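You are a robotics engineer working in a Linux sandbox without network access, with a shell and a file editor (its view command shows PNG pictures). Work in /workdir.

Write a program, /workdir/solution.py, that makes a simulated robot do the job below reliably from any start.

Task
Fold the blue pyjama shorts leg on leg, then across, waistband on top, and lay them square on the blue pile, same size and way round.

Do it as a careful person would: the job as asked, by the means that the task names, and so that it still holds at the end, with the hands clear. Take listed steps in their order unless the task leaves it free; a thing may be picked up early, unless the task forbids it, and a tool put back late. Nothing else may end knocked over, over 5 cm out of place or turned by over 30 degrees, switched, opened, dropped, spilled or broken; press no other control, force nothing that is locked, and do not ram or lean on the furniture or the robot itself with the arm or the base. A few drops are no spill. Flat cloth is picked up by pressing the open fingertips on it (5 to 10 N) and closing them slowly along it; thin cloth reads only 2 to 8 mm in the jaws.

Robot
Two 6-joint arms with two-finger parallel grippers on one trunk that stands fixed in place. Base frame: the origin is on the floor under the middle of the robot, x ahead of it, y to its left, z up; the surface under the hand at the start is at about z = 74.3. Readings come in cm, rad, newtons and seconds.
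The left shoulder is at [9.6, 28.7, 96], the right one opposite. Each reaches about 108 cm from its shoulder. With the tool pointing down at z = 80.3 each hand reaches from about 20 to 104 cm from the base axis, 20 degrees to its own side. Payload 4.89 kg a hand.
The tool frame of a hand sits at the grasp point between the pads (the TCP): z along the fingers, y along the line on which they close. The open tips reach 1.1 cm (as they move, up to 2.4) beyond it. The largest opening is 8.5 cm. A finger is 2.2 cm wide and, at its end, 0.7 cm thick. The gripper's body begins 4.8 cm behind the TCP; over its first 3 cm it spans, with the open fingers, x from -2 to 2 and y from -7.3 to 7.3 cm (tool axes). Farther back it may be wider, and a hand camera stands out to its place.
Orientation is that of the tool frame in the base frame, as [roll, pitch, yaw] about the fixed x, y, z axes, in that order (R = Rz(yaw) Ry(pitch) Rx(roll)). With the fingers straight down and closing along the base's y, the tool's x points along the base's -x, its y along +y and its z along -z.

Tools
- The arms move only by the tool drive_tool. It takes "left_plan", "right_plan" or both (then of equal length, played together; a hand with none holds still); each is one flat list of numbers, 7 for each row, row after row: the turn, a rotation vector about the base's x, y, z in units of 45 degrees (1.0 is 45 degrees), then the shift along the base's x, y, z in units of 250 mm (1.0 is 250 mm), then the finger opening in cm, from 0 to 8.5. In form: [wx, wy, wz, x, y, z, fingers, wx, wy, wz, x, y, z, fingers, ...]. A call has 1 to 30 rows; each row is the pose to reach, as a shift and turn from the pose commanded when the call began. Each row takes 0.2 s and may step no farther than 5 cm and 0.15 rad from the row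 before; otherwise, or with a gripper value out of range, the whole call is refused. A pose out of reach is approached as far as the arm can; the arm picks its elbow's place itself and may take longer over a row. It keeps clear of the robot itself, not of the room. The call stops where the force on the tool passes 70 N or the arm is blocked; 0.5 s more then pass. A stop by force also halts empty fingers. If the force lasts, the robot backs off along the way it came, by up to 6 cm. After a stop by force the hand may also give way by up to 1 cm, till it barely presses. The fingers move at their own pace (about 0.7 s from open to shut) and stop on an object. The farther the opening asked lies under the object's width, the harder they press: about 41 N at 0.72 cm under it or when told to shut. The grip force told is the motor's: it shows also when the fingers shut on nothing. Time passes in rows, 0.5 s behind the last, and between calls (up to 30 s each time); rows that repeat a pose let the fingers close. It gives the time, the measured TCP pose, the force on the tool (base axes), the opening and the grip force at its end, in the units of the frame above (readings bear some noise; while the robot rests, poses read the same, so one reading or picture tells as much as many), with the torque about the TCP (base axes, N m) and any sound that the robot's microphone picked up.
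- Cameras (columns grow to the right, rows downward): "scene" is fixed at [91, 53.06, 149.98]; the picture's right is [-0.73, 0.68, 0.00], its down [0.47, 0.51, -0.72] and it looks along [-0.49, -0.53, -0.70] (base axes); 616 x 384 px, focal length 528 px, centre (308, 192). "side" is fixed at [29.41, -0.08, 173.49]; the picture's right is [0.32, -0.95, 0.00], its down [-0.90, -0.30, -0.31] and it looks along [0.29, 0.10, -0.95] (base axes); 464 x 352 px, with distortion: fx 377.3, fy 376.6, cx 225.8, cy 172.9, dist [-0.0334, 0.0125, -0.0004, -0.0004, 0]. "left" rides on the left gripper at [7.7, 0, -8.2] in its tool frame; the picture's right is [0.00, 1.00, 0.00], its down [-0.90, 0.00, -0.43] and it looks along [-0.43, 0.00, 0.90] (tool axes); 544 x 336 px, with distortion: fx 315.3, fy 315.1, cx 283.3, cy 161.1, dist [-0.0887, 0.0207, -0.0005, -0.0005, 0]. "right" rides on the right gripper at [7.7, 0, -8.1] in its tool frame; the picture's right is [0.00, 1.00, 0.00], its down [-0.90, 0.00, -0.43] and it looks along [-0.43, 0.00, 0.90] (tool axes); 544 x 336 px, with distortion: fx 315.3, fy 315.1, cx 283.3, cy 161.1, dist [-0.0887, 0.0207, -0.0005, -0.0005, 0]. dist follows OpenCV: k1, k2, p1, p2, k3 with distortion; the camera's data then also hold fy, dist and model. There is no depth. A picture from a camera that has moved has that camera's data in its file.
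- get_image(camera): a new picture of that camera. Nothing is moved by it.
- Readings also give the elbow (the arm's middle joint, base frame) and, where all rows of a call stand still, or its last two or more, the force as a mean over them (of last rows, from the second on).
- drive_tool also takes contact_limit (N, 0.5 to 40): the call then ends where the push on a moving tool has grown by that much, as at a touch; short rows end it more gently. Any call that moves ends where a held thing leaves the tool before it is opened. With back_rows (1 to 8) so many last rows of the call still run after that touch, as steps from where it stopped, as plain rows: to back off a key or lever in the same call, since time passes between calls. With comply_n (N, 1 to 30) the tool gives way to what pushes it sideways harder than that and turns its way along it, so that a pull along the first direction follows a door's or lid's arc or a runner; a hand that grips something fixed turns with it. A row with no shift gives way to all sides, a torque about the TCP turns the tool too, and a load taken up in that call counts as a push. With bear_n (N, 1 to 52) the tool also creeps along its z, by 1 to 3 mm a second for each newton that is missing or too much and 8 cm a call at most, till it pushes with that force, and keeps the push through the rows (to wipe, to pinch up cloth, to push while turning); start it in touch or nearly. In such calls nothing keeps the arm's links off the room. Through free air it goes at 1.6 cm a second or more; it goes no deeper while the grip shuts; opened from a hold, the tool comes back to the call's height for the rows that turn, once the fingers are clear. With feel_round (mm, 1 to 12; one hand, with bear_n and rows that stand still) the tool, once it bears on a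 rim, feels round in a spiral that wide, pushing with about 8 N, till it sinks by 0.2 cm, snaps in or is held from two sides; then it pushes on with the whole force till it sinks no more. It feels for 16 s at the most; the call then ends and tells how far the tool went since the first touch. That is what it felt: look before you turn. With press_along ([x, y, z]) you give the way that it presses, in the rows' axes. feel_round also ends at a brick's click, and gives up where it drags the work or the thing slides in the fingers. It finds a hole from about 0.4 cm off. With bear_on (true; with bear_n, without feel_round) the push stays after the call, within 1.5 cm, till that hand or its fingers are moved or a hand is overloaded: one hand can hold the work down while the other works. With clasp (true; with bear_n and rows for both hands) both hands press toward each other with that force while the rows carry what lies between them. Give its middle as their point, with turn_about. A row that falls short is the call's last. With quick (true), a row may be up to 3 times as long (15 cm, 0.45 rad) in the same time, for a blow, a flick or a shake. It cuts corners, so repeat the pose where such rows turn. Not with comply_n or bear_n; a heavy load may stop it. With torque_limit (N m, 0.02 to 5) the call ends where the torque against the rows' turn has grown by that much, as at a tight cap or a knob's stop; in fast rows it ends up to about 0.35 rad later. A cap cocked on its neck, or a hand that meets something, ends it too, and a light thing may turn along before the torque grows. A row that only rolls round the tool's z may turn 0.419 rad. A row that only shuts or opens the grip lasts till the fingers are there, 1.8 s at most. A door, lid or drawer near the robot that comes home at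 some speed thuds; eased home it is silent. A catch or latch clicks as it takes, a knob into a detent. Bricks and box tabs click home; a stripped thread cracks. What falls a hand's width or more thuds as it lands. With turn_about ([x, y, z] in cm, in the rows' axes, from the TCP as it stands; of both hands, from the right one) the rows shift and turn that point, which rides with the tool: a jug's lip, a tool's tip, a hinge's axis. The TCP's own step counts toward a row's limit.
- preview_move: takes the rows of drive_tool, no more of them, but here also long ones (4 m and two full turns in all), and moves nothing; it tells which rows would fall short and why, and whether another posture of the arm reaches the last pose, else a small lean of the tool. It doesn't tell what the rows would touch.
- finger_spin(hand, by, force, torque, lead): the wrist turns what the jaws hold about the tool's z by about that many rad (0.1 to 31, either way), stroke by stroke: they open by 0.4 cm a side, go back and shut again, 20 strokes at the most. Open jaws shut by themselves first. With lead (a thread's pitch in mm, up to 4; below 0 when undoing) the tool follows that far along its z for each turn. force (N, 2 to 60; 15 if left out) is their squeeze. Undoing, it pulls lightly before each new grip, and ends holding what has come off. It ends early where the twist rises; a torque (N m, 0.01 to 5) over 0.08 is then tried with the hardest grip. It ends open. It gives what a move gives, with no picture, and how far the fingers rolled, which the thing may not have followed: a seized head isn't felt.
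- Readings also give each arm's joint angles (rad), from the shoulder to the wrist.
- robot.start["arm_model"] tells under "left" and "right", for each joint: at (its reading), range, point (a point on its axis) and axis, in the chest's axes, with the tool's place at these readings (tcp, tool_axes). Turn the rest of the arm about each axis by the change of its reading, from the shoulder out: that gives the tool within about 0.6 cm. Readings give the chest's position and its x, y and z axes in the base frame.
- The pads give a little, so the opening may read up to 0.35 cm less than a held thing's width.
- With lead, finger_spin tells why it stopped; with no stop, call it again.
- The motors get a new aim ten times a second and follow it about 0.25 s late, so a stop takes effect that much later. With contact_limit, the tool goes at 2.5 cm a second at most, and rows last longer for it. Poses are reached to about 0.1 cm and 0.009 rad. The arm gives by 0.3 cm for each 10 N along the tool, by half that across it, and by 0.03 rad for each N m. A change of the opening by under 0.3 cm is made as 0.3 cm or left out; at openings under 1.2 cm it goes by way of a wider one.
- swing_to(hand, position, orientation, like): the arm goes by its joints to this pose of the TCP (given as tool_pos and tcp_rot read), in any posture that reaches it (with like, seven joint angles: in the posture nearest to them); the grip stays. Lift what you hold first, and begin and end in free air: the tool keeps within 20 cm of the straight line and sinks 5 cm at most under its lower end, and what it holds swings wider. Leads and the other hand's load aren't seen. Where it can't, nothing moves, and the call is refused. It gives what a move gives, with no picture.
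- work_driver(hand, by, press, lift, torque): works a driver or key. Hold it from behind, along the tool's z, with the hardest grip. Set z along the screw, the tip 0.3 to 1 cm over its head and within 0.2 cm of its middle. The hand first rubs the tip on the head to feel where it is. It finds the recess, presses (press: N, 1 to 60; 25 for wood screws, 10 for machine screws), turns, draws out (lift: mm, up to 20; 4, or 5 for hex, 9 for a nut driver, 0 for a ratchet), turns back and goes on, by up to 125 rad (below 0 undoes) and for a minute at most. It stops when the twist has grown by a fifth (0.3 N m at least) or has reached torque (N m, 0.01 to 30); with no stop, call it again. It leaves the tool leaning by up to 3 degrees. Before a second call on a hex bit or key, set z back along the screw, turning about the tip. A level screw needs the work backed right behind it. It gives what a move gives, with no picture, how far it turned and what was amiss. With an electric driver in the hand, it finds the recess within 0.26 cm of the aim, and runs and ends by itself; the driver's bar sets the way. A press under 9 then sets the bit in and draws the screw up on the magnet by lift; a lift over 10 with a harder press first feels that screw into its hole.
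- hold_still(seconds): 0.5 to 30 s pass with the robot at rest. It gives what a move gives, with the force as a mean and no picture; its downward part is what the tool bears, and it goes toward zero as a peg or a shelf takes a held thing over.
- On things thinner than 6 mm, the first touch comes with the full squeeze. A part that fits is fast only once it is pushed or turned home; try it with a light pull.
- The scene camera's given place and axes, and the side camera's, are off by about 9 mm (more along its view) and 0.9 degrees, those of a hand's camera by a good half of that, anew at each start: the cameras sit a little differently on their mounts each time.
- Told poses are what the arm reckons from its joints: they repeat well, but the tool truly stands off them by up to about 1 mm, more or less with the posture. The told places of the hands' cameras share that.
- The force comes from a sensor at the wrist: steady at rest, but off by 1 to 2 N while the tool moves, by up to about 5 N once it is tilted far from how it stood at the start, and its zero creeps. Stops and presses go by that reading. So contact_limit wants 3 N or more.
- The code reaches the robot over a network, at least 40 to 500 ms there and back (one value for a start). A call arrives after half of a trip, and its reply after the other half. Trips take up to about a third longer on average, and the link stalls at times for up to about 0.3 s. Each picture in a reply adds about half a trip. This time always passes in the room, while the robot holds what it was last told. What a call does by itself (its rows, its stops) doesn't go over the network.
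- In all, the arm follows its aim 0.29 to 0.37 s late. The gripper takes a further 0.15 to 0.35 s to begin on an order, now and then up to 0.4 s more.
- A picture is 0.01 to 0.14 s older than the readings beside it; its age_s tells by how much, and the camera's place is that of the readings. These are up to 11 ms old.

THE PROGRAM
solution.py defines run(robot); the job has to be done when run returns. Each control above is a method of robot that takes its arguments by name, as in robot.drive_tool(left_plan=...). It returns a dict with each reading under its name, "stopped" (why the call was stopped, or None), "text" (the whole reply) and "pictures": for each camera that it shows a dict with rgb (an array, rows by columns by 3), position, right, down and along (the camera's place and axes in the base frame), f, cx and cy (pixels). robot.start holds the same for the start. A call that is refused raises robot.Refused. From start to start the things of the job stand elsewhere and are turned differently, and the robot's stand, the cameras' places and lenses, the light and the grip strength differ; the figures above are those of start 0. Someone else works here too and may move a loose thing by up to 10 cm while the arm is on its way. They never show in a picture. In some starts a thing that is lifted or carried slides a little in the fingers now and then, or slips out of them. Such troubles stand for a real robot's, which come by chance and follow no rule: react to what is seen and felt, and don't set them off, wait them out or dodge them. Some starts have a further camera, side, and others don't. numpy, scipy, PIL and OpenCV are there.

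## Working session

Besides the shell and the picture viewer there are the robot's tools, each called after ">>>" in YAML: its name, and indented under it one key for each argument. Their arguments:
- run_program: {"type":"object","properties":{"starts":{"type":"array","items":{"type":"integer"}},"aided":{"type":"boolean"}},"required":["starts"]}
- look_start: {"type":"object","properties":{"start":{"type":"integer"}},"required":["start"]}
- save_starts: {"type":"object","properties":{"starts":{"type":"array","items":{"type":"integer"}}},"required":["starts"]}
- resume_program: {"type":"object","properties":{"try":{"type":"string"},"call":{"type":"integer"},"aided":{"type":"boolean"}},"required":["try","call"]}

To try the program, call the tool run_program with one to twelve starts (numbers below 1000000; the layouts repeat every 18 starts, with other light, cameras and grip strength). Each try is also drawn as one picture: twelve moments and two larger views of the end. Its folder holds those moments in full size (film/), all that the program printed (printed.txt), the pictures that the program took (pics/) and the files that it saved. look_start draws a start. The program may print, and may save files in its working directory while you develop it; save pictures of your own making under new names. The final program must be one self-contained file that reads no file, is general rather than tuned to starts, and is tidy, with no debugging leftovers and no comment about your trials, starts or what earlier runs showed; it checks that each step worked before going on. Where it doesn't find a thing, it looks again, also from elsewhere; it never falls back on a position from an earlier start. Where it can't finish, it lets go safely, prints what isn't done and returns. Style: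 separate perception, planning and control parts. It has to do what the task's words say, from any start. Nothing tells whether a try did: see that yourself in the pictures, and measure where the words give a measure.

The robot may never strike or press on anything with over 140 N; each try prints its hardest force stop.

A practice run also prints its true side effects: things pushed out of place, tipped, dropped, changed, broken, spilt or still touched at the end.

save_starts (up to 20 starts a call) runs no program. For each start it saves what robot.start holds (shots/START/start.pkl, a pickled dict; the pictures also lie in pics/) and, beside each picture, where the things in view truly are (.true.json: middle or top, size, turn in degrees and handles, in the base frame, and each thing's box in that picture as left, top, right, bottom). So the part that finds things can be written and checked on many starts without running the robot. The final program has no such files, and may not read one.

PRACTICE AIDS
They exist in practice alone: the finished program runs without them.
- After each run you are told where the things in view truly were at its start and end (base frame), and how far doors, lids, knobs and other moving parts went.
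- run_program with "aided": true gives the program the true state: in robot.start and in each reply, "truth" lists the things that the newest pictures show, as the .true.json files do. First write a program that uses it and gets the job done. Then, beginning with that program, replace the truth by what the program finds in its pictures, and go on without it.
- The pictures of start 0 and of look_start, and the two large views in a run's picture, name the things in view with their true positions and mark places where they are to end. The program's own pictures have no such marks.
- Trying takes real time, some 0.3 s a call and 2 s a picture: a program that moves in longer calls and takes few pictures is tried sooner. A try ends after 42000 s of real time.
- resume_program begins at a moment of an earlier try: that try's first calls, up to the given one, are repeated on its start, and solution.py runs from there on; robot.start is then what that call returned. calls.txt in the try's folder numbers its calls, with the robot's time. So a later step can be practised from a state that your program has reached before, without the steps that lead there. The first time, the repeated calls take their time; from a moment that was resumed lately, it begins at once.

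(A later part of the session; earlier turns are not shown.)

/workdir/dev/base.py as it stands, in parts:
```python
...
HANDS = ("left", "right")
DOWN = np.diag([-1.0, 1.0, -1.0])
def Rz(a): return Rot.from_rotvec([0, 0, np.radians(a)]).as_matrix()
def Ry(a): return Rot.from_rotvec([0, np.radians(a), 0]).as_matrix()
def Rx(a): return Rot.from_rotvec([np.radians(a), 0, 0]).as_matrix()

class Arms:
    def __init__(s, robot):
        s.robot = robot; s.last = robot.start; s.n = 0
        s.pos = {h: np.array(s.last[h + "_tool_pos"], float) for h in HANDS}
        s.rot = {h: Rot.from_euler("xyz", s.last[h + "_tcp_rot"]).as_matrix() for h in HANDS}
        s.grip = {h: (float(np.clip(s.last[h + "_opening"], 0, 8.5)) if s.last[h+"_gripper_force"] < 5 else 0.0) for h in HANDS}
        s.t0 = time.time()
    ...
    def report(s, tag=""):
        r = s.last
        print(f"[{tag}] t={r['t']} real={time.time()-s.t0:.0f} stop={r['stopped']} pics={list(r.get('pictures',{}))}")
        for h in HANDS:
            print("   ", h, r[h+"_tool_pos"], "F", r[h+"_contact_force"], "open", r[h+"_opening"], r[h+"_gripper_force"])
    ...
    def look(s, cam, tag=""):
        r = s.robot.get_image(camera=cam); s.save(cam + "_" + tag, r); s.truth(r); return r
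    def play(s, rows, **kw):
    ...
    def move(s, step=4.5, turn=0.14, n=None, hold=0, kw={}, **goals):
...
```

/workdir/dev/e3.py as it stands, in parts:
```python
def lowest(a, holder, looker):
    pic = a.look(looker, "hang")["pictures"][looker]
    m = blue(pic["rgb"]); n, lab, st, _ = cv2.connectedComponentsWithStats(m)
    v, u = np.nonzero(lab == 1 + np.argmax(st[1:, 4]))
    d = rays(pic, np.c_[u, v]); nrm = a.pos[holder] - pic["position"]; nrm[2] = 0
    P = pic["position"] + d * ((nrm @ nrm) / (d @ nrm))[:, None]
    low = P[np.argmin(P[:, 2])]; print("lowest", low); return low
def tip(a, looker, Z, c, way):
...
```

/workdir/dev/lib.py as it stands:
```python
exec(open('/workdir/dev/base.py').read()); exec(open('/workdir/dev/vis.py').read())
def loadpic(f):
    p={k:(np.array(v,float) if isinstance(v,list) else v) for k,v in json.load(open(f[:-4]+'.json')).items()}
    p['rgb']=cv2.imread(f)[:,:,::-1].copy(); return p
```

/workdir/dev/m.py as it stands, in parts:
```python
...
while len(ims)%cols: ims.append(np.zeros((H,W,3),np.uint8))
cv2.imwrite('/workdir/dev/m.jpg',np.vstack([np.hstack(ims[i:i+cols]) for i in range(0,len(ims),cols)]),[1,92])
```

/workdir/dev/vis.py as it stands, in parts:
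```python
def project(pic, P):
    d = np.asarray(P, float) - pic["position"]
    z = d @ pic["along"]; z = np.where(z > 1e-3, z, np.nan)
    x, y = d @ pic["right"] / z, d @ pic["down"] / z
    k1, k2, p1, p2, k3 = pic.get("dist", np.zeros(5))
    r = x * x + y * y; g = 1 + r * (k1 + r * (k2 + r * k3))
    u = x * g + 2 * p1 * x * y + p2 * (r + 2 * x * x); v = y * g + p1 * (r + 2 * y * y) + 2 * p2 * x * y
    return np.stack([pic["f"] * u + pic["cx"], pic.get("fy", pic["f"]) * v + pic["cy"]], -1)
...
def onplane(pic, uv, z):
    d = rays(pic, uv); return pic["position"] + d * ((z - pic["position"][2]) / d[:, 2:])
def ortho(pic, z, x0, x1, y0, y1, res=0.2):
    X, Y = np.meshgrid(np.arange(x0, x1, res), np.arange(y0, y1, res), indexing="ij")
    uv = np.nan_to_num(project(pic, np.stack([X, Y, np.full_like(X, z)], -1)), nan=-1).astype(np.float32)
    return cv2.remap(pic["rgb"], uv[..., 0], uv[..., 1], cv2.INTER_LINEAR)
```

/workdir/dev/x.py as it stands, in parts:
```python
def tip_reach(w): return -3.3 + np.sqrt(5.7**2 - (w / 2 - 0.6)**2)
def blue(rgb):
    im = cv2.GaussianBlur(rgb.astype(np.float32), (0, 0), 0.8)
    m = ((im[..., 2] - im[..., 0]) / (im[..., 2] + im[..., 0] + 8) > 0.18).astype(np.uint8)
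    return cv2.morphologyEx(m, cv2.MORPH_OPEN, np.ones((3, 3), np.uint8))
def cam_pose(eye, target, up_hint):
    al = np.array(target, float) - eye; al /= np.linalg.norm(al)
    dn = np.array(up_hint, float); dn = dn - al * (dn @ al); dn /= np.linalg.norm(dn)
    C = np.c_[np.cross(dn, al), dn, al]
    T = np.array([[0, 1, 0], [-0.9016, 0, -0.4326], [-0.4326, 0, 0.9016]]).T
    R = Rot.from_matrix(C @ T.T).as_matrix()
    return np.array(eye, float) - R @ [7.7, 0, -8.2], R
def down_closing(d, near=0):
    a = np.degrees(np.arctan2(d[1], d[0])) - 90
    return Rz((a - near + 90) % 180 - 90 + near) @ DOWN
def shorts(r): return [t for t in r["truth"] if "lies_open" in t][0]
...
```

```bash
cd /workdir && cat > dev/x2.py <<'E'

import builtins
def print(*a):
    with open("log.txt", "a") as f: builtins.print(*a, file=f)
def unit(v): v = np.array(v, float); return v / np.linalg.norm(v)
def perp(v): return np.array([-v[1], v[0]])
def P3(p, z): return np.array([p[0], p[1], z], float)
BASE = {"left": np.array([6, 42, 96.0]), "right": np.array([6, -42, 96.0])}
def ik(h, p, R):
    z = R[:, 2]; wc = p - 24.2 * z - BASE[h]; lat = -13.4 if h == "left" else 13.4
    phi = np.arctan2(wc[1], wc[0]) - np.arcsin(lat / np.hypot(*wc[:2]))
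    n = np.array([-np.sin(phi), np.cos(phi), 0]); a5 = unit(np.cross(z, n))
    w1 = wc - 10 * a5 - lat * n
    return np.linalg.norm(w1), np.arctan2(a5 @ R[:, 1], -a5 @ R[:, 0])
def heading(h, p): return np.degrees(np.arctan2(p[1] - BASE[h][1], p[0] - 6))
def reachable(h, p, R):
    az = heading(h, p)
    for t in range(0, 91, 3):
        Q = Rz(az) @ Ry(-t) @ Rz(-az) @ R
        if ik(h, np.array(p, float), Q)[0] < 79: break
    return Q
def turn(ax, deg): return Rot.from_rotvec(P3(unit(ax), 0) * np.radians(deg)).as_matrix()
def pinch2(a, Z, style, force=5, **at):
    """at: hand=(point, R, opening, cloth thickness)"""
    top = lambda p, R, w, z: P3(p, z) - R[:, 2] * tip_reach(w)
    a.move(**{h: (top(p, R, w, Z + 7), R, w) for h, (p, R, w, t) in at.items()})
    a.move(**{h: (top(p, R, w, Z + t + 1.5), R, w) for h, (p, R, w, t) in at.items()}, step=3)
    F0 = {h: a.last[h + "_contact_force"][2] for h in at}
    for h, (p, R, w, t) in at.items():
        a.move(**{h: (top(p, R, w, Z - 0.3), R, w)}, step=0.4, kw=dict(contact_limit=3.5))
    a.report("touch")
    F = {h: a.last[h + "_contact_force"][2] - F0[h] for h in at}
    rows = {}
    for h, (p, R, w, t) in at.items():
        p0 = a.pos[h] - [0, 0, 0.03 * (force - F[h])]; up = lambda v: p0 + [0, 0, tip_reach(v) - tip_reach(w) - abs(R[2, 1]) * (w - v) / 2 * 0.3]
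        if style == 0: ws = [w, 0, 0, 0]
        elif style == 1: ws = [w] + list(np.linspace(w, 1.5, 4)[1:]) + [0, 0, 0]
        else: ws = [w] + list(np.linspace(w, 1.5, 9)[1:]) + [0, 0, 0]
        rows[h] = [(up(v), Rz(0.8 * (i % 2)) @ R, v) for i, v in enumerate(ws)]
    a.play(rows); a.report("shut")
    a.move(**{h: (a.pos[h] + [0, 0, 0.4], None, 0) for h in at}, n=2); a.report("eased")
def check(a):
    if a.last["stopped"] and "limit" in a.last["stopped"]: raise RuntimeError(a.last["stopped"])
E
cat > dev/e4.py <<'E'

SIG = [22.35, 89.76, 87.66, 95.93, 92.1, 90.33, 95.99, 17.45, 87.4, 82.75, 33.76, 75.76]
def run(robot):
    try: go(robot)
    except Exception as e:
        import traceback; print(traceback.format_exc()); builtins.print(repr(e))
def go(robot):
    a = Arms(robot); T = shorts(robot.start); Z = 74.3
    k = int(np.argmin(abs(np.array(SIG) - robot.start["pictures"]["scene"]["position"][0]))); style, var = k % 3, k // 3
    print("style", style, "var", var)
    V = Ry(25.6) @ DOWN; H = np.array([58, 10.0]); g = np.array(T["neck"])[:2] + [0, -[0, 1, 2][style]]
    dc = lambda h, p, d: down_closing(d, heading(h, p))
    a.move(right=(*cam_pose([H[0], H[1] - 45, Z + 32], [H[0], H[1], Z + 22], [0, 0, 1]), None), left=([g[0], g[1], Z + 16], DOWN, 4))
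    pinch2(a, Z, style, 4, left=(g, DOWN, 4, 2.5))
    a.move(left=(P3(H, Z + 62), reachable("left", P3(H, Z + 62), DOWN), None), hold=2); a.report("up")
    low = lowest(a, "left", "right"); assert Z - 2 < low[2] < Z + 35
    z = a.pos["left"][2] - (low[2] - Z) + 3
    a.move(left=(P3(H, z), None, None))
    a.move(left=([H[0], H[1] + 30, z - 24], DOWN, None), right=([H[0] + 5, H[1], Z + 28], V, 8.5), step=3.5)
    t, inn = tip(a, "right", Z, H + [0, 5], np.array([0, -1.0]))
    RA = dc("right", t, perp(inn))
    pinch2(a, Z, style, right=(t + 2.2 * inn, RA, 5, 0.4))
    a.move(left=(None, None, 8.5))
    H2 = H + [0, 14]; top = P3(H2, Z + 74)
    a.move(right=(top, reachable("right", top, RA), None), left=([H2[0] + 5, H2[1] + 25, Z + 28], V, 8.5), hold=2); a.report("up")
    assert a.last["right_opening"] > 0.05
    a.move(right=([H2[0], H2[1] - 34, Z + 44], RA, None), left=([H2[0] + 5, H2[1], Z + 28], V, 8.5), step=3.5)
    t, inn = tip(a, "left", Z, H2 - [0, 5], np.array([0, 1.0]))
    pinch2(a, Z, style, left=(t + 2.2 * inn, dc("left", t, perp(inn)), 5, 0.4))
    def carry(L, Rr, lean=None, **kw):
        G = {}
        for h, p in (("left", L), ("right", Rr)):
            R = reachable(h, p, R0[h] if lean is None else lean @ R0[h]); G[h] = (np.array(p, float) - 2.4 * R[:, 2], R, None)
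        a.move(**G, **kw); check(a)
    def letgo(way, tag, eye):
        a.move(left=(None, None, 2.5), right=(None, None, 2.5))
        a.play({h: [(a.pos[h] + P3(np.array(way) * s, z), a.rot[h], 2.5) for s, z in ((1.5, 0.2), (3, 0.6), (3.5, 4), (3, 8), (0, 11))] for h in HANDS}); check(a)
        a.move(left=(P3(eye, Z + 50), reachable("left", P3(eye, Z + 50), Ry(10) @ DOWN), 8.5), right=([55, -30, Z + 30], DOWN, 8.5))
        print("LOOK", tag); r = a.look("left", tag); a.report(tag); T = shorts(r)
        return np.array(T["own_corners"])[:, :2], np.array(T["neck"])[:2], r["pictures"]["left"]
    def held():
        a.report("lifted"); assert min(a.last[h + "_opening"] for h in HANDS) > 0.05
    def taut(x, y, z, s1):
        a.move(left=(a.pos["left"] + [0, s1, 0], None, None), right=(a.pos["right"] - [0, s1, 0], None, None), step=0.5, kw=dict(contact_limit=3)); a.report("taut")
        return (a.pos["left"] + 2.4 * a.rot["left"][:, 2] - a.pos["right"] - 2.4 * a.rot["right"][:, 2])[1] / 2
    R0 = dict(left=a.rot["left"], right=RA)
    carry([46, 48, Z + 44], [46, -6, Z + 44]); held()
    s = taut(46, 21, Z + 44, 8) - 1
    carry([82, 21 + s, Z + 2], [82, 21 - s, Z + 2])
    C, N, pic = letgo([1, 0], "lay1", [62, 21])
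    i = int(np.argmax(C[:2, 1])); mid = C.mean(0)
    def inward(pic, t):
        v, u = np.nonzero(blue(pic["rgb"])); P = onplane(pic, np.c_[u, v], Z + 0.6)[:, :2]
        return unit(P[np.linalg.norm(P - t, axis=1) < 6].mean(0) - t)
    at = {}
    for h, t in (("left", C[i]), ("right", C[1 - i])):
        inn = inward(pic, t); at[h] = (t + 2.2 * inn, dc(h, t, perp(inn)), 5, 0.4)
    pinch2(a, Z, style, **at); R0 = dict(a.rot)
    carry([46, 20 + 27.5, Z + 46], [46, 20 - 27.5, Z + 46], hold=2); held(); a.look("scene")
    carry([86, 18 + 27.5, Z + 2], [86, 18 - 27.5, Z + 2])
    C, N, pic = letgo([1, 0], "layAB", [62, 19])
    i = 2 + int(np.argmax(C[2:, 1])); e = unit(C[i] - C[5 - i]); n = -perp(e)
    pinch2(a, Z, style, left=(C[i] - 1.8 * e + 1.0 * n, dc("left", C[i], n), 5, 0.4), right=(C[5 - i] + 1.8 * e + 1.0 * n, dc("right", C[5 - i], n), 5, 0.4)); R0 = dict(a.rot)
    carry([43, 16 + 15.5, Z + 52], [43, 16 - 15.5, Z + 52]); held()
    s = taut(43, 16, Z + 52, 5) - 0.3; a.look("scene")
    carry([88, 16 + s, Z + 3], [88, 16 - s, Z + 3], step=4)
    carry([90, 16 + s, Z + 0.8], [90, 16 - s, Z + 0.8])
    C, N, pic = letgo([0.8, 0], "layWW", [62, 16])
    # fold 1
    W = C[2:].mean(0); ax = unit(W - C[:2].mean(0)); e = perp(ax)
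    assert np.linalg.norm(C[2] - C[3]) > 33
    S, U = np.meshgrid(np.arange(30, 55, 0.5), np.arange(-8, 8, 0.2), indexing="ij")
    Q = W - S[..., None] * ax + U[..., None] * e; uv = project(pic, np.dstack([Q, np.full(S.shape, Z + 0.5)])).astype(np.float32)
    M = cv2.remap(blue(pic["rgb"]), uv[..., 0], uv[..., 1], 0); gap = (M == 0).sum(1) * 0.2; print("gap", gap)
    j = max([j for j in range(len(gap)) if gap[j] < 4.5 and gap[min(j + 4, len(gap) - 1)] < 8] or [0])
    q = Q[j][M[j] == 0].mean(0) if gap[j] else Q[j, 40]
    def edge(h, t, inn, thick):
        if var < 2:
            R = dc(h, t, perp(inn)); p, w = t + 2.2 * inn, 6
            if ik(h, P3(p, Z + 9), R)[0] > 79: R = turn(perp(inn), 15) @ R
        else:
            R = dc(h, t, inn); p, w = t + 1.3 * inn, 5
            if var == 2: R = turn(perp(inn), -np.degrees(thick / 5)) @ R
        return p, R, w, thick
    force = 12 if var == 1 else 5
    pinch2(a, Z, style, force, left=edge("left", W, -ax, 0.4), right=(q, dc("right", q, e), 8, 0.4)); R0 = dict(a.rot)
    a.look("left", "pinch1"); a.look("right", "pinch1")
    tips = {h: a.pos[h] + 2.4 * a.rot[h][:, 2] for h in HANDS}; d = np.linalg.norm(tips["left"] - tips["right"])
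    carry([89, 8, Z + 30], [89 - d, 8, Z + 30], step=3.5); held(); a.look("scene", "hang1")
    carry([89, 38, Z + 1.2], [89 - d, 38, Z + 1.2], lean=Rx(-25), step=3)
    C, N, pic = letgo([0, 1], "fold1", [62, 24])
    # fold 2
    W = C[2:].mean(0); e = unit(N - W); ax = np.array([1.0, 0]); e = perp(ax)
    U = np.arange(-20, 30, 0.2); Q = W - 27.3 * ax + U[:, None] * e; uv = project(pic, np.c_[Q, np.full(len(Q), Z + 0.8)]).astype(np.float32)
    M = cv2.remap(blue(pic["rgb"]), uv[None, :, 0], uv[None, :, 1], 0)[0]; on = Q[M > 0]
    pinch2(a, Z, style, force, left=edge("left", on[-1], -e, 0.8), right=edge("right", on[0], e, 0.8)); R0 = dict(a.rot)
    a.look("left", "pinch2"); a.look("right", "pinch2")
    tips = {h: a.pos[h] + 2.4 * a.rot[h][:, 2] for h in HANDS}; d = np.linalg.norm(tips["left"] - tips["right"])
    carry(tips["left"] + [0, 0, 33], tips["right"] + [0, 0, 33], step=3.5); held(); a.look("scene", "hang2")
    pc = np.array([64.6, -38.2]); v = np.array([np.cos(np.radians(16)), np.sin(np.radians(16))]); u = perp(v)
    L = pc + u * (15.3 - 2.0) - v * 11.5; R = L - u * d; ZP = 77.5
    carry(P3(L + 26 * v, ZP + 28), P3(R + 26 * v, ZP + 28), hold=3)
    carry(P3(L, ZP + 1.8), P3(R, ZP + 1.8), lean=turn(u, -30), step=2.5)
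    a.look("right", "down")
    a.move(left=(None, None, 2.5), right=(None, None, 2.5))
    a.play({h: [(a.pos[h] + P3(-v * s, z), a.rot[h], 2.5) for s, z in ((1.5, 0.4), (3, 1), (4, 4), (4, 8), (4, 12))] for h in HANDS})
    a.move(left=([55, 25, Z + 30], DOWN, 8.5), right=(P3(pc + [5, 0], Z + 35), V, 8.5))
    print("LOOK end"); a.look("right", "end"); a.report("end")
E
(cat dev/base.py dev/vis.py dev/x.py dev/x2.py; sed -n '1,/^def run/p' dev/e3.py | head -n -1; cat dev/e4.py) > solution.py; python3 - <<'E'
exec(open('/workdir/solution.py').read())
builtins.print(ik('left',np.array([65.05,44.23,107.28]),DOWN), np.linalg.norm(np.array([51.99-6,53.87-42,35.5])))
inn=np.array([-1.,0]); builtins.print((turn(perp(inn),15)@DOWN)[:,2])
R=turn(perp(inn),-5)@down_closing(inn); builtins.print(R[:,1], (Rx(-25)@DOWN)[:,2], (turn([0,1],-30)@DOWN)[:,2])
E
```

```text
(np.float64(59.330358427799354), np.float64(0.2665012136372803)) 59.2977824205931
[ 0.25881905  0.         -0.96592583]
[ 9.96194698e-01  2.22044605e-16 -8.71557427e-02] [ 0.         -0.42261826 -0.90630779] [ 0.5        0.        -0.8660254]
```

>>> run_program:
  starts: [15,33,51,69,87,105,123,141,159,177,195,213]
  aided: true

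```text
start 15: the program ran to its end; ended at 121 s after 60 calls; force stops 0; side effects: none; picture: runs/006_start15/film.png
truly, at the start (base frame, cm): blue pyjama shorts middle [56.0, 6.6, 76.9], its own corners (two of the hem, then the upper outer ends) [[60.3, 13.4, 74.5], [57.4, -3.9, 74.5], [55.8, 7.7, 76.4], [58.9, 8.1, 77.1]], the middle of its top edge [61.5, 12.7, 76.8], 21% lying open; folded pyjama shorts middle [64.6, -38.2, 76.7], turned -74.0 degrees; folded pyjama shorts middle [62.6, -37.9, 75.1], turned -76.0 degrees
truly, at the end (base frame, cm): blue pyjama shorts middle [70.8, 16.1, 75.2], its own corners (two of the hem, then the upper outer ends) [[51.9, 41.5, 74.4], [51.8, -6.4, 74.4], [88.9, 1.3, 76.3], [92.7, 31.8, 76.4]], the middle of its top edge [94.4, 13.7, 75.2], 77% lying open; folded pyjama shorts middle [64.6, -38.2, 76.7], turned -74.0 degrees; folded pyjama shorts middle [62.6, -37.9, 75.1], turned -76.0 degrees
AssertionError()

start 33: the program ran to its end; ended at 87 s after 39 calls; force stops 0; side effects: pyjama shorts is still touched; picture: runs/006_start33/film.png
truly, at the start (base frame, cm): blue pyjama shorts middle [56.0, 6.6, 76.9], its own corners (two of the hem, then the upper outer ends) [[60.3, 13.4, 74.5], [57.4, -3.9, 74.5], [55.8, 7.7, 76.4], [58.9, 8.1, 77.1]], the middle of its top edge [61.5, 12.7, 76.8], 21% lying open; folded pyjama shorts middle [64.6, -38.2, 76.7], turned -74.0 degrees; folded pyjama shorts middle [62.6, -37.9, 75.1], turned -76.0 degrees
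truly, at the end (base frame, cm): blue pyjama shorts middle [51.5, -0.7, 86.3], its own corners (two of the hem, then the upper outer ends) [[40.1, 20.9, 75.3], [44.5, -9.2, 121.0], [44.0, -4.7, 75.4], [74.7, 2.4, 75.1]], the middle of its top edge [57.3, 5.6, 74.5], 34% lying open
AssertionError()

start 51: the program ran to its end; ended at 220 s after 92 calls; force stops 0; side effects: none; picture: runs/006_start51/film.png
truly, at the start (base frame, cm): blue pyjama shorts middle [56.0, 6.6, 76.9], its own corners (two of the hem, then the upper outer ends) [[60.3, 13.4, 74.5], [57.4, -3.9, 74.5], [55.8, 7.7, 76.4], [58.9, 8.1, 77.1]], the middle of its top edge [61.5, 12.7, 76.8], 21% lying open; folded pyjama shorts middle [64.6, -38.2, 76.7], turned -74.0 degrees; folded pyjama shorts middle [62.6, -37.9, 75.1], turned -76.0 degrees
truly, at the end (base frame, cm): blue pyjama shorts middle [61.4, -38.6, 78.9], its own corners (two of the hem, then the upper outer ends) [[59.1, -46.6, 79.8], [63.3, -50.4, 77.7], [78.6, -40.5, 80.6], [79.2, -37.1, 76.1]], the middle of its top edge [76.4, -22.8, 80.1], 31% lying open; folded pyjama shorts middle [64.6, -38.2, 76.7], turned -74.0 degrees; folded pyjama shorts middle [62.6, -37.9, 75.1], turned -76.0 degrees

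start 69: the program ran to its end; ended at 149 s after 60 calls; force stops 0; side effects: none; picture: runs/006_start69/film.png
truly, at the start (base frame, cm): blue pyjama shorts middle [56.0, 6.6, 76.9], its own corners (two of the hem, then the upper outer ends) [[60.3, 13.4, 74.5], [57.4, -3.9, 74.5], [55.8, 7.7, 76.4], [58.9, 8.1, 77.1]], the middle of its top edge [61.5, 12.7, 76.8], 21% lying open; folded pyjama shorts middle [64.6, -38.2, 76.7], turned -74.0 degrees; folded pyjama shorts middle [62.6, -37.9, 75.1], turned -76.0 degrees
truly, at the end (base frame, cm): blue pyjama shorts middle [70.2, 15.8, 75.4], its own corners (two of the hem, then the upper outer ends) [[51.9, 40.3, 74.5], [56.2, -4.2, 74.5], [91.3, 0.5, 77.4], [91.6, 32.5, 77.4]], the middle of its top edge [93.4, 15.8, 76.0], 70% lying open; folded pyjama shorts middle [64.6, -38.2, 76.7], turned -74.0 degrees; folded pyjama shorts middle [62.6, -37.9, 75.1], turned -76.0 degrees
AssertionError()

start 87: the program ran to its end; ended at 160 s after 69 calls; force stops 0; side effects: none; picture: runs/006_start87/film.png
truly, at the start (base frame, cm): blue pyjama shorts middle [56.0, 6.6, 76.9], its own corners (two of the hem, then the upper outer ends) [[60.3, 13.4, 74.5], [57.4, -3.9, 74.5], [55.8, 7.7, 76.4], [58.9, 8.1, 77.1]], the middle of its top edge [61.5, 12.7, 76.8], 21% lying open; folded pyjama shorts middle [64.6, -38.2, 76.7], turned -74.0 degrees; folded pyjama shorts middle [62.6, -37.9, 75.1], turned -76.0 degrees
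truly, at the end (base frame, cm): blue pyjama shorts middle [64.8, 32.1, 76.1], its own corners (two of the hem, then the upper outer ends) [[60.6, 39.4, 75.2], [51.3, 34.1, 74.7], [56.2, 36.4, 80.3], [89.3, 35.9, 76.5]], the middle of its top edge [74.7, 35.8, 76.3], 36% lying open
AssertionError()

start 105: the program ran to its end; ended at 141 s after 60 calls; force stops 0; side effects: none; picture: runs/006_start105/film.png
truly, at the start (base frame, cm): blue pyjama shorts middle [56.0, 6.6, 76.9], its own corners (two of the hem, then the upper outer ends) [[60.3, 13.4, 74.5], [57.4, -3.9, 74.5], [55.8, 7.7, 76.4], [58.9, 8.1, 77.1]], the middle of its top edge [61.5, 12.7, 76.8], 21% lying open; folded pyjama shorts middle [64.6, -38.2, 76.7], turned -74.0 degrees; folded pyjama shorts middle [62.6, -37.9, 75.1], turned -76.0 degrees
truly, at the end (base frame, cm): blue pyjama shorts middle [71.5, 16.9, 75.1], its own corners (two of the hem, then the upper outer ends) [[57.9, 34.8, 75.8], [50.6, -8.1, 74.5], [90.3, 0.6, 77.7], [92.3, 33.0, 77.2]], the middle of its top edge [94.0, 15.3, 76.5], 82% lying open; folded pyjama shorts middle [64.6, -38.2, 76.7], turned -74.0 degrees; folded pyjama shorts middle [62.6, -37.9, 75.1], turned -76.0 degrees
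AssertionError()

start 123: the program ran to its end; ended at 170 s after 84 calls; force stops 1, the hardest at 88 N; side effects: pyjama shorts is still touched; picture: runs/006_start123/film.png
truly, at the start (base frame, cm): blue pyjama shorts middle [56.0, 6.6, 76.9], its own corners (two of the hem, then the upper outer ends) [[60.3, 13.4, 74.5], [57.4, -3.9, 74.5], [55.8, 7.7, 76.4], [58.9, 8.1, 77.1]], the middle of its top edge [61.5, 12.7, 76.8], 21% lying open; folded pyjama shorts middle [64.6, -38.2, 76.7], turned -74.0 degrees; folded pyjama shorts middle [62.6, -37.9, 75.1], turned -76.0 degrees
truly, at the end (base frame, cm): blue pyjama shorts middle [65.7, 36.1, 92.0], its own corners (two of the hem, then the upper outer ends) [[62.3, 33.4, 74.6], [54.3, 35.8, 81.0], [73.7, 39.1, 82.5], [67.4, 37.9, 77.6]], the middle of its top edge [66.0, 46.5, 84.8], 13% lying open
AssertionError()

start 141: the program ran to its end; ended at 134 s after 60 calls; force stops 0; side effects: none; picture: runs/006_start141/film.png
truly, at the start (base frame, cm): blue pyjama shorts middle [56.0, 6.6, 76.9], its own corners (two of the hem, then the upper outer ends) [[60.3, 13.4, 74.5], [57.4, -3.9, 74.5], [55.8, 7.7, 76.4], [58.9, 8.1, 77.1]], the middle of its top edge [61.5, 12.7, 76.8], 21% lying open; folded pyjama shorts middle [64.6, -38.2, 76.7], turned -74.0 degrees; folded pyjama shorts middle [62.6, -37.9, 75.1], turned -76.0 degrees
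truly, at the end (base frame, cm): blue pyjama shorts middle [70.5, 16.6, 75.3], its own corners (two of the hem, then the upper outer ends) [[55.0, 30.8, 75.8], [47.3, -6.9, 74.8], [90.9, 0.3, 77.8], [89.5, 31.0, 78.7]], the middle of its top edge [93.8, 16.5, 75.9], 77% lying open; folded pyjama shorts middle [64.6, -38.2, 76.7], turned -74.0 degrees; folded pyjama shorts middle [62.6, -37.9, 75.1], turned -76.0 degrees
AssertionError()

start 159: the program ran to its end; ended at 180 s after 84 calls; force stops 1, the hardest at 103 N; side effects: pyjama shorts is still touched; picture: runs/006_start159/film.png
truly, at the start (base frame, cm): blue pyjama shorts middle [56.0, 6.6, 76.9], its own corners (two of the hem, then the upper outer ends) [[60.3, 13.4, 74.5], [57.4, -3.9, 74.5], [55.8, 7.7, 76.4], [58.9, 8.1, 77.1]], the middle of its top edge [61.5, 12.7, 76.8], 21% lying open; folded pyjama shorts middle [64.6, -38.2, 76.7], turned -74.0 degrees; folded pyjama shorts middle [62.6, -37.9, 75.1], turned -76.0 degrees
truly, at the end (base frame, cm): blue pyjama shorts middle [68.8, 28.9, 76.1], its own corners (two of the hem, then the upper outer ends) [[52.8, 12.8, 75.0], [47.8, 13.3, 76.6], [88.6, 22.6, 77.8], [92.0, 25.4, 75.3]], the middle of its top edge [91.1, 38.0, 76.0], 44% lying open
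AssertionError()

start 177: the program ran to its end; ended at 124 s after 60 calls; force stops 0; side effects: none; picture: runs/006_start177/film.png
truly, at the start (base frame, cm): blue pyjama shorts middle [56.0, 6.6, 76.9], its own corners (two of the hem, then the upper outer ends) [[60.3, 13.4, 74.5], [57.4, -3.9, 74.5], [55.8, 7.7, 76.4], [58.9, 8.1, 77.1]], the middle of its top edge [61.5, 12.7, 76.8], 21% lying open; folded pyjama shorts middle [64.6, -38.2, 76.7], turned -74.0 degrees; folded pyjama shorts middle [62.6, -37.9, 75.1], turned -76.0 degrees
truly, at the end (base frame, cm): blue pyjama shorts middle [70.0, 15.1, 75.0], its own corners (two of the hem, then the upper outer ends) [[51.3, 41.1, 74.5], [52.3, -7.8, 74.5], [89.9, -0.6, 77.8], [91.9, 32.1, 76.6]], the middle of its top edge [94.1, 14.9, 74.9], 87% lying open; folded pyjama shorts middle [64.6, -38.2, 76.7], turned -74.0 degrees; folded pyjama shorts middle [62.6, -37.9, 75.1], turned -76.0 degrees
AssertionError()

start 195: the program ran to its end; ended at 177 s after 69 calls; force stops 0; side effects: pyjama shorts is still touched; picture: runs/006_start195/film.png
truly, at the start (base frame, cm): blue pyjama shorts middle [56.0, 6.6, 76.9], its own corners (two of the hem, then the upper outer ends) [[60.3, 13.4, 74.5], [57.4, -3.9, 74.5], [55.8, 7.7, 76.4], [58.9, 8.1, 77.1]], the middle of its top edge [61.5, 12.7, 76.8], 21% lying open; folded pyjama shorts middle [64.6, -38.2, 76.7], turned -74.0 degrees; folded pyjama shorts middle [62.6, -37.9, 75.1], turned -76.0 degrees
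truly, at the end (base frame, cm): blue pyjama shorts middle [77.1, 10.8, 80.6], its own corners (two of the hem, then the upper outer ends) [[61.7, 34.6, 74.5], [54.1, -11.3, 75.1], [92.6, 7.1, 88.1], [93.4, 10.9, 87.8]], the middle of its top edge [96.0, 15.1, 74.9], 54% lying open
AssertionError()

start 213: the program ran to its end; ended at 209 s after 84 calls; force stops 0; side effects: none; picture: runs/006_start213/film.png
truly, at the start (base frame, cm): blue pyjama shorts middle [56.0, 6.6, 76.9], its own corners (two of the hem, then the upper outer ends) [[60.3, 13.5, 74.5], [57.4, -3.9, 74.5], [55.8, 7.8, 76.4], [58.9, 8.1, 77.1]], the middle of its top edge [61.5, 12.8, 76.8], 21% lying open; folded pyjama shorts middle [64.6, -38.2, 76.7], turned -74.0 degrees; folded pyjama shorts middle [62.6, -37.9, 75.1], turned -76.0 degrees
truly, at the end (base frame, cm): blue pyjama shorts middle [70.1, 29.2, 75.2], its own corners (two of the hem, then the upper outer ends) [[49.9, 19.6, 74.5], [48.0, 13.2, 76.0], [89.6, 22.4, 77.8], [93.2, 26.9, 74.6]], the middle of its top edge [93.7, 37.9, 76.6], 47% lying open; snake plant middle [97.3, 61.4, 99.8], turned -78.0 degrees
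AssertionError()
```

```bash
cd /workdir; cat > dev/o.py <<'E'
# ortho montage: o.py run tag cols x0 x1 y0 y1 res [starts]
import sys,glob; sys.path.insert(0,'/workdir/dev')
from lib import *
run,tags,cols=sys.argv[1],sys.argv[2].split(','),int(sys.argv[3]); x0,x1,y0,y1,res=map(float,sys.argv[4:9]); ims=[]
ds=sorted(glob.glob(f'/workdir/runs/{run}_*'),key=lambda d:int(d.split('start')[1].split('_')[0]))
for d in ds:
    s=d.split('start')[1]
    if sys.argv[9:] and s not in sys.argv[9:]: continue
    for tag in tags:
      for f in sorted(glob.glob(d+f'/r*_{tag}.pkl')):
        r=pickle.load(open(f,'rb')); p=list(r['pictures'].values())[0]
        o=ortho(p,75,x0,x1,y0,y1,res).astype(float); o=np.clip(o*245/np.percentile(o.reshape(-1,3),85,axis=0),0,255).astype(np.uint8)[:,:,::-1].copy()
        for t in r.get('truth',[]):
            if 'own_corners' in t:
                for i,c in enumerate(t['own_corners']+[t['neck']]): cv2.circle(o,(int((c[1]-y0)/res),int((c[0]-x0)/res)),3,[(0,0,255),(0,0,255),(0,255,0),(0,255,0),(0,255,255)][i],1)
        o=np.ascontiguousarray(o[::-1,::-1]); cv2.putText(o,s+' '+tag,(4,14),0,0.5,(0,0,200),1); ims.append(o)
while len(ims)%cols: ims.append(ims[0]*0)
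cv2.imwrite('/workdir/dev/m.jpg',np.vstack([np.hstack(ims[i:i+cols]) for i in range(0,len(ims),cols)]),[1,92])
E
for i in $(seq 15 18 213); do echo $i $(head -1 runs/006_start$i/log.txt) $(grep real= runs/006_start$i/log.txt | tail -1 | cut -c1-40) $(grep 'its limit' runs/006_start$i/log.txt | cut -c1-90); done; python3 dev/o.py 006 lay1,layAB,layWW 9 30 100 -20 60 0.36
```

```text
15 style 0 var 0 [layWW] t=120.9 real=1542 stop=None pics
33 style 1 var 0 [lifted] t=87.3 real=1207 stop=None pics
51 style 2 var 0 [end] t=219.7 real=2573 stop=None pics=[
69 style 0 var 1 [layWW] t=148.0 real=1798 stop=None pics
87 style 1 var 1 [lifted] t=159.6 real=1916 stop=None pic
105 style 2 var 1 [layWW] t=140.3 real=1798 stop=None pics
123 style 0 var 2 [lifted] t=169.8 real=2050 stop=None pic
141 style 1 var 2 [layWW] t=133.6 real=1732 stop=None pics
159 style 2 var 2 [lifted] t=179.5 real=2223 stop=stopped
177 style 0 var 3 [layWW] t=123.4 real=1554 stop=None pics
195 style 1 var 3 [lifted] t=176.7 real=2010 stop=None pic
213 style 2 var 3 [lifted] t=208.6 real=2300 stop=None pic
```

View /workdir/dev/m.jpg

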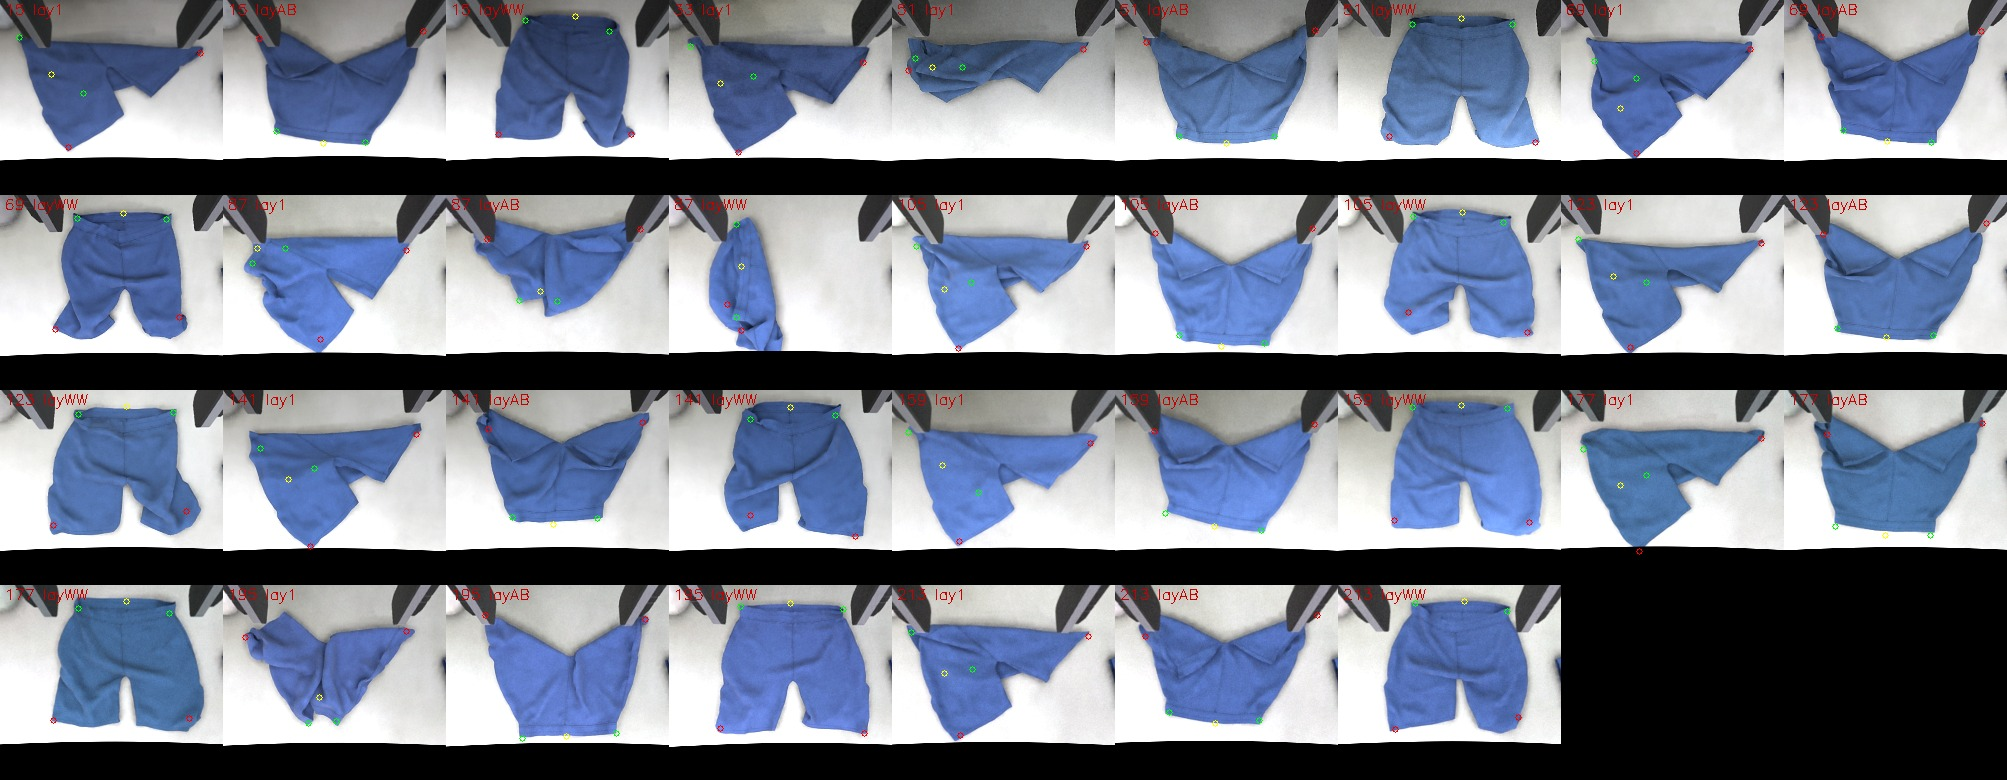

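```bash
cd /workdir && python3 dev/o.py 006 layAB,layWW 4 35 100 -18 55 0.15 51 159 195 213; cp dev/m.jpg dev/m1.jpg; cat > dev/p.py <<'E'
# raw montage from pickles: p.py run tags cols scale starts
import sys,glob; sys.path.insert(0,'/workdir/dev')
from lib import *
run,tags,cols,sc=sys.argv[1],sys.argv[2].split(','),int(sys.argv[3]),float(sys.argv[4]); ims=[]
ds=sorted(glob.glob(f'/workdir/runs/{run}_*'),key=lambda d:int(d.split('start')[1].split('_')[0]))
for d in ds:
    s=d.split('start')[1]
    if sys.argv[5:] and s not in sys.argv[5:]: continue
    for f in sorted(glob.glob(d+f'/r*.pkl')):
        if tags!=['all'] and not any(f.endswith('_'+t+'.pkl') for t in tags): continue
        r=pickle.load(open(f,'rb')); p=list(r['pictures'].values())[0]; o=p['rgb'].astype(float)
        o=np.clip(o*245/np.percentile(o,97).clip(150),0,255).astype(np.uint8)[:,:,::-1]
        if 'left' in r['pictures'] or 'right' in r['pictures']: o=o[::-1,::-1]
        o=cv2.resize(o,(int(544*sc),int(336*sc)),interpolation=cv2.INTER_AREA); cv2.putText(o,s+' '+f.split('/')[-1][1:-4],(4,14),0,0.5,(0,200,255),1); ims.append(o)
while len(ims)%cols: ims.append(ims[0]*0)
cv2.imwrite('/workdir/dev/m.jpg',np.vstack([np.hstack(ims[i:i+cols]) for i in range(0,len(ims),cols)]),[1,92])
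E
python3 dev/p.py 006 pinch1,fold1,pinch2,hang2,end 5 0.7 51 159 213
```

```text
(no output)
```

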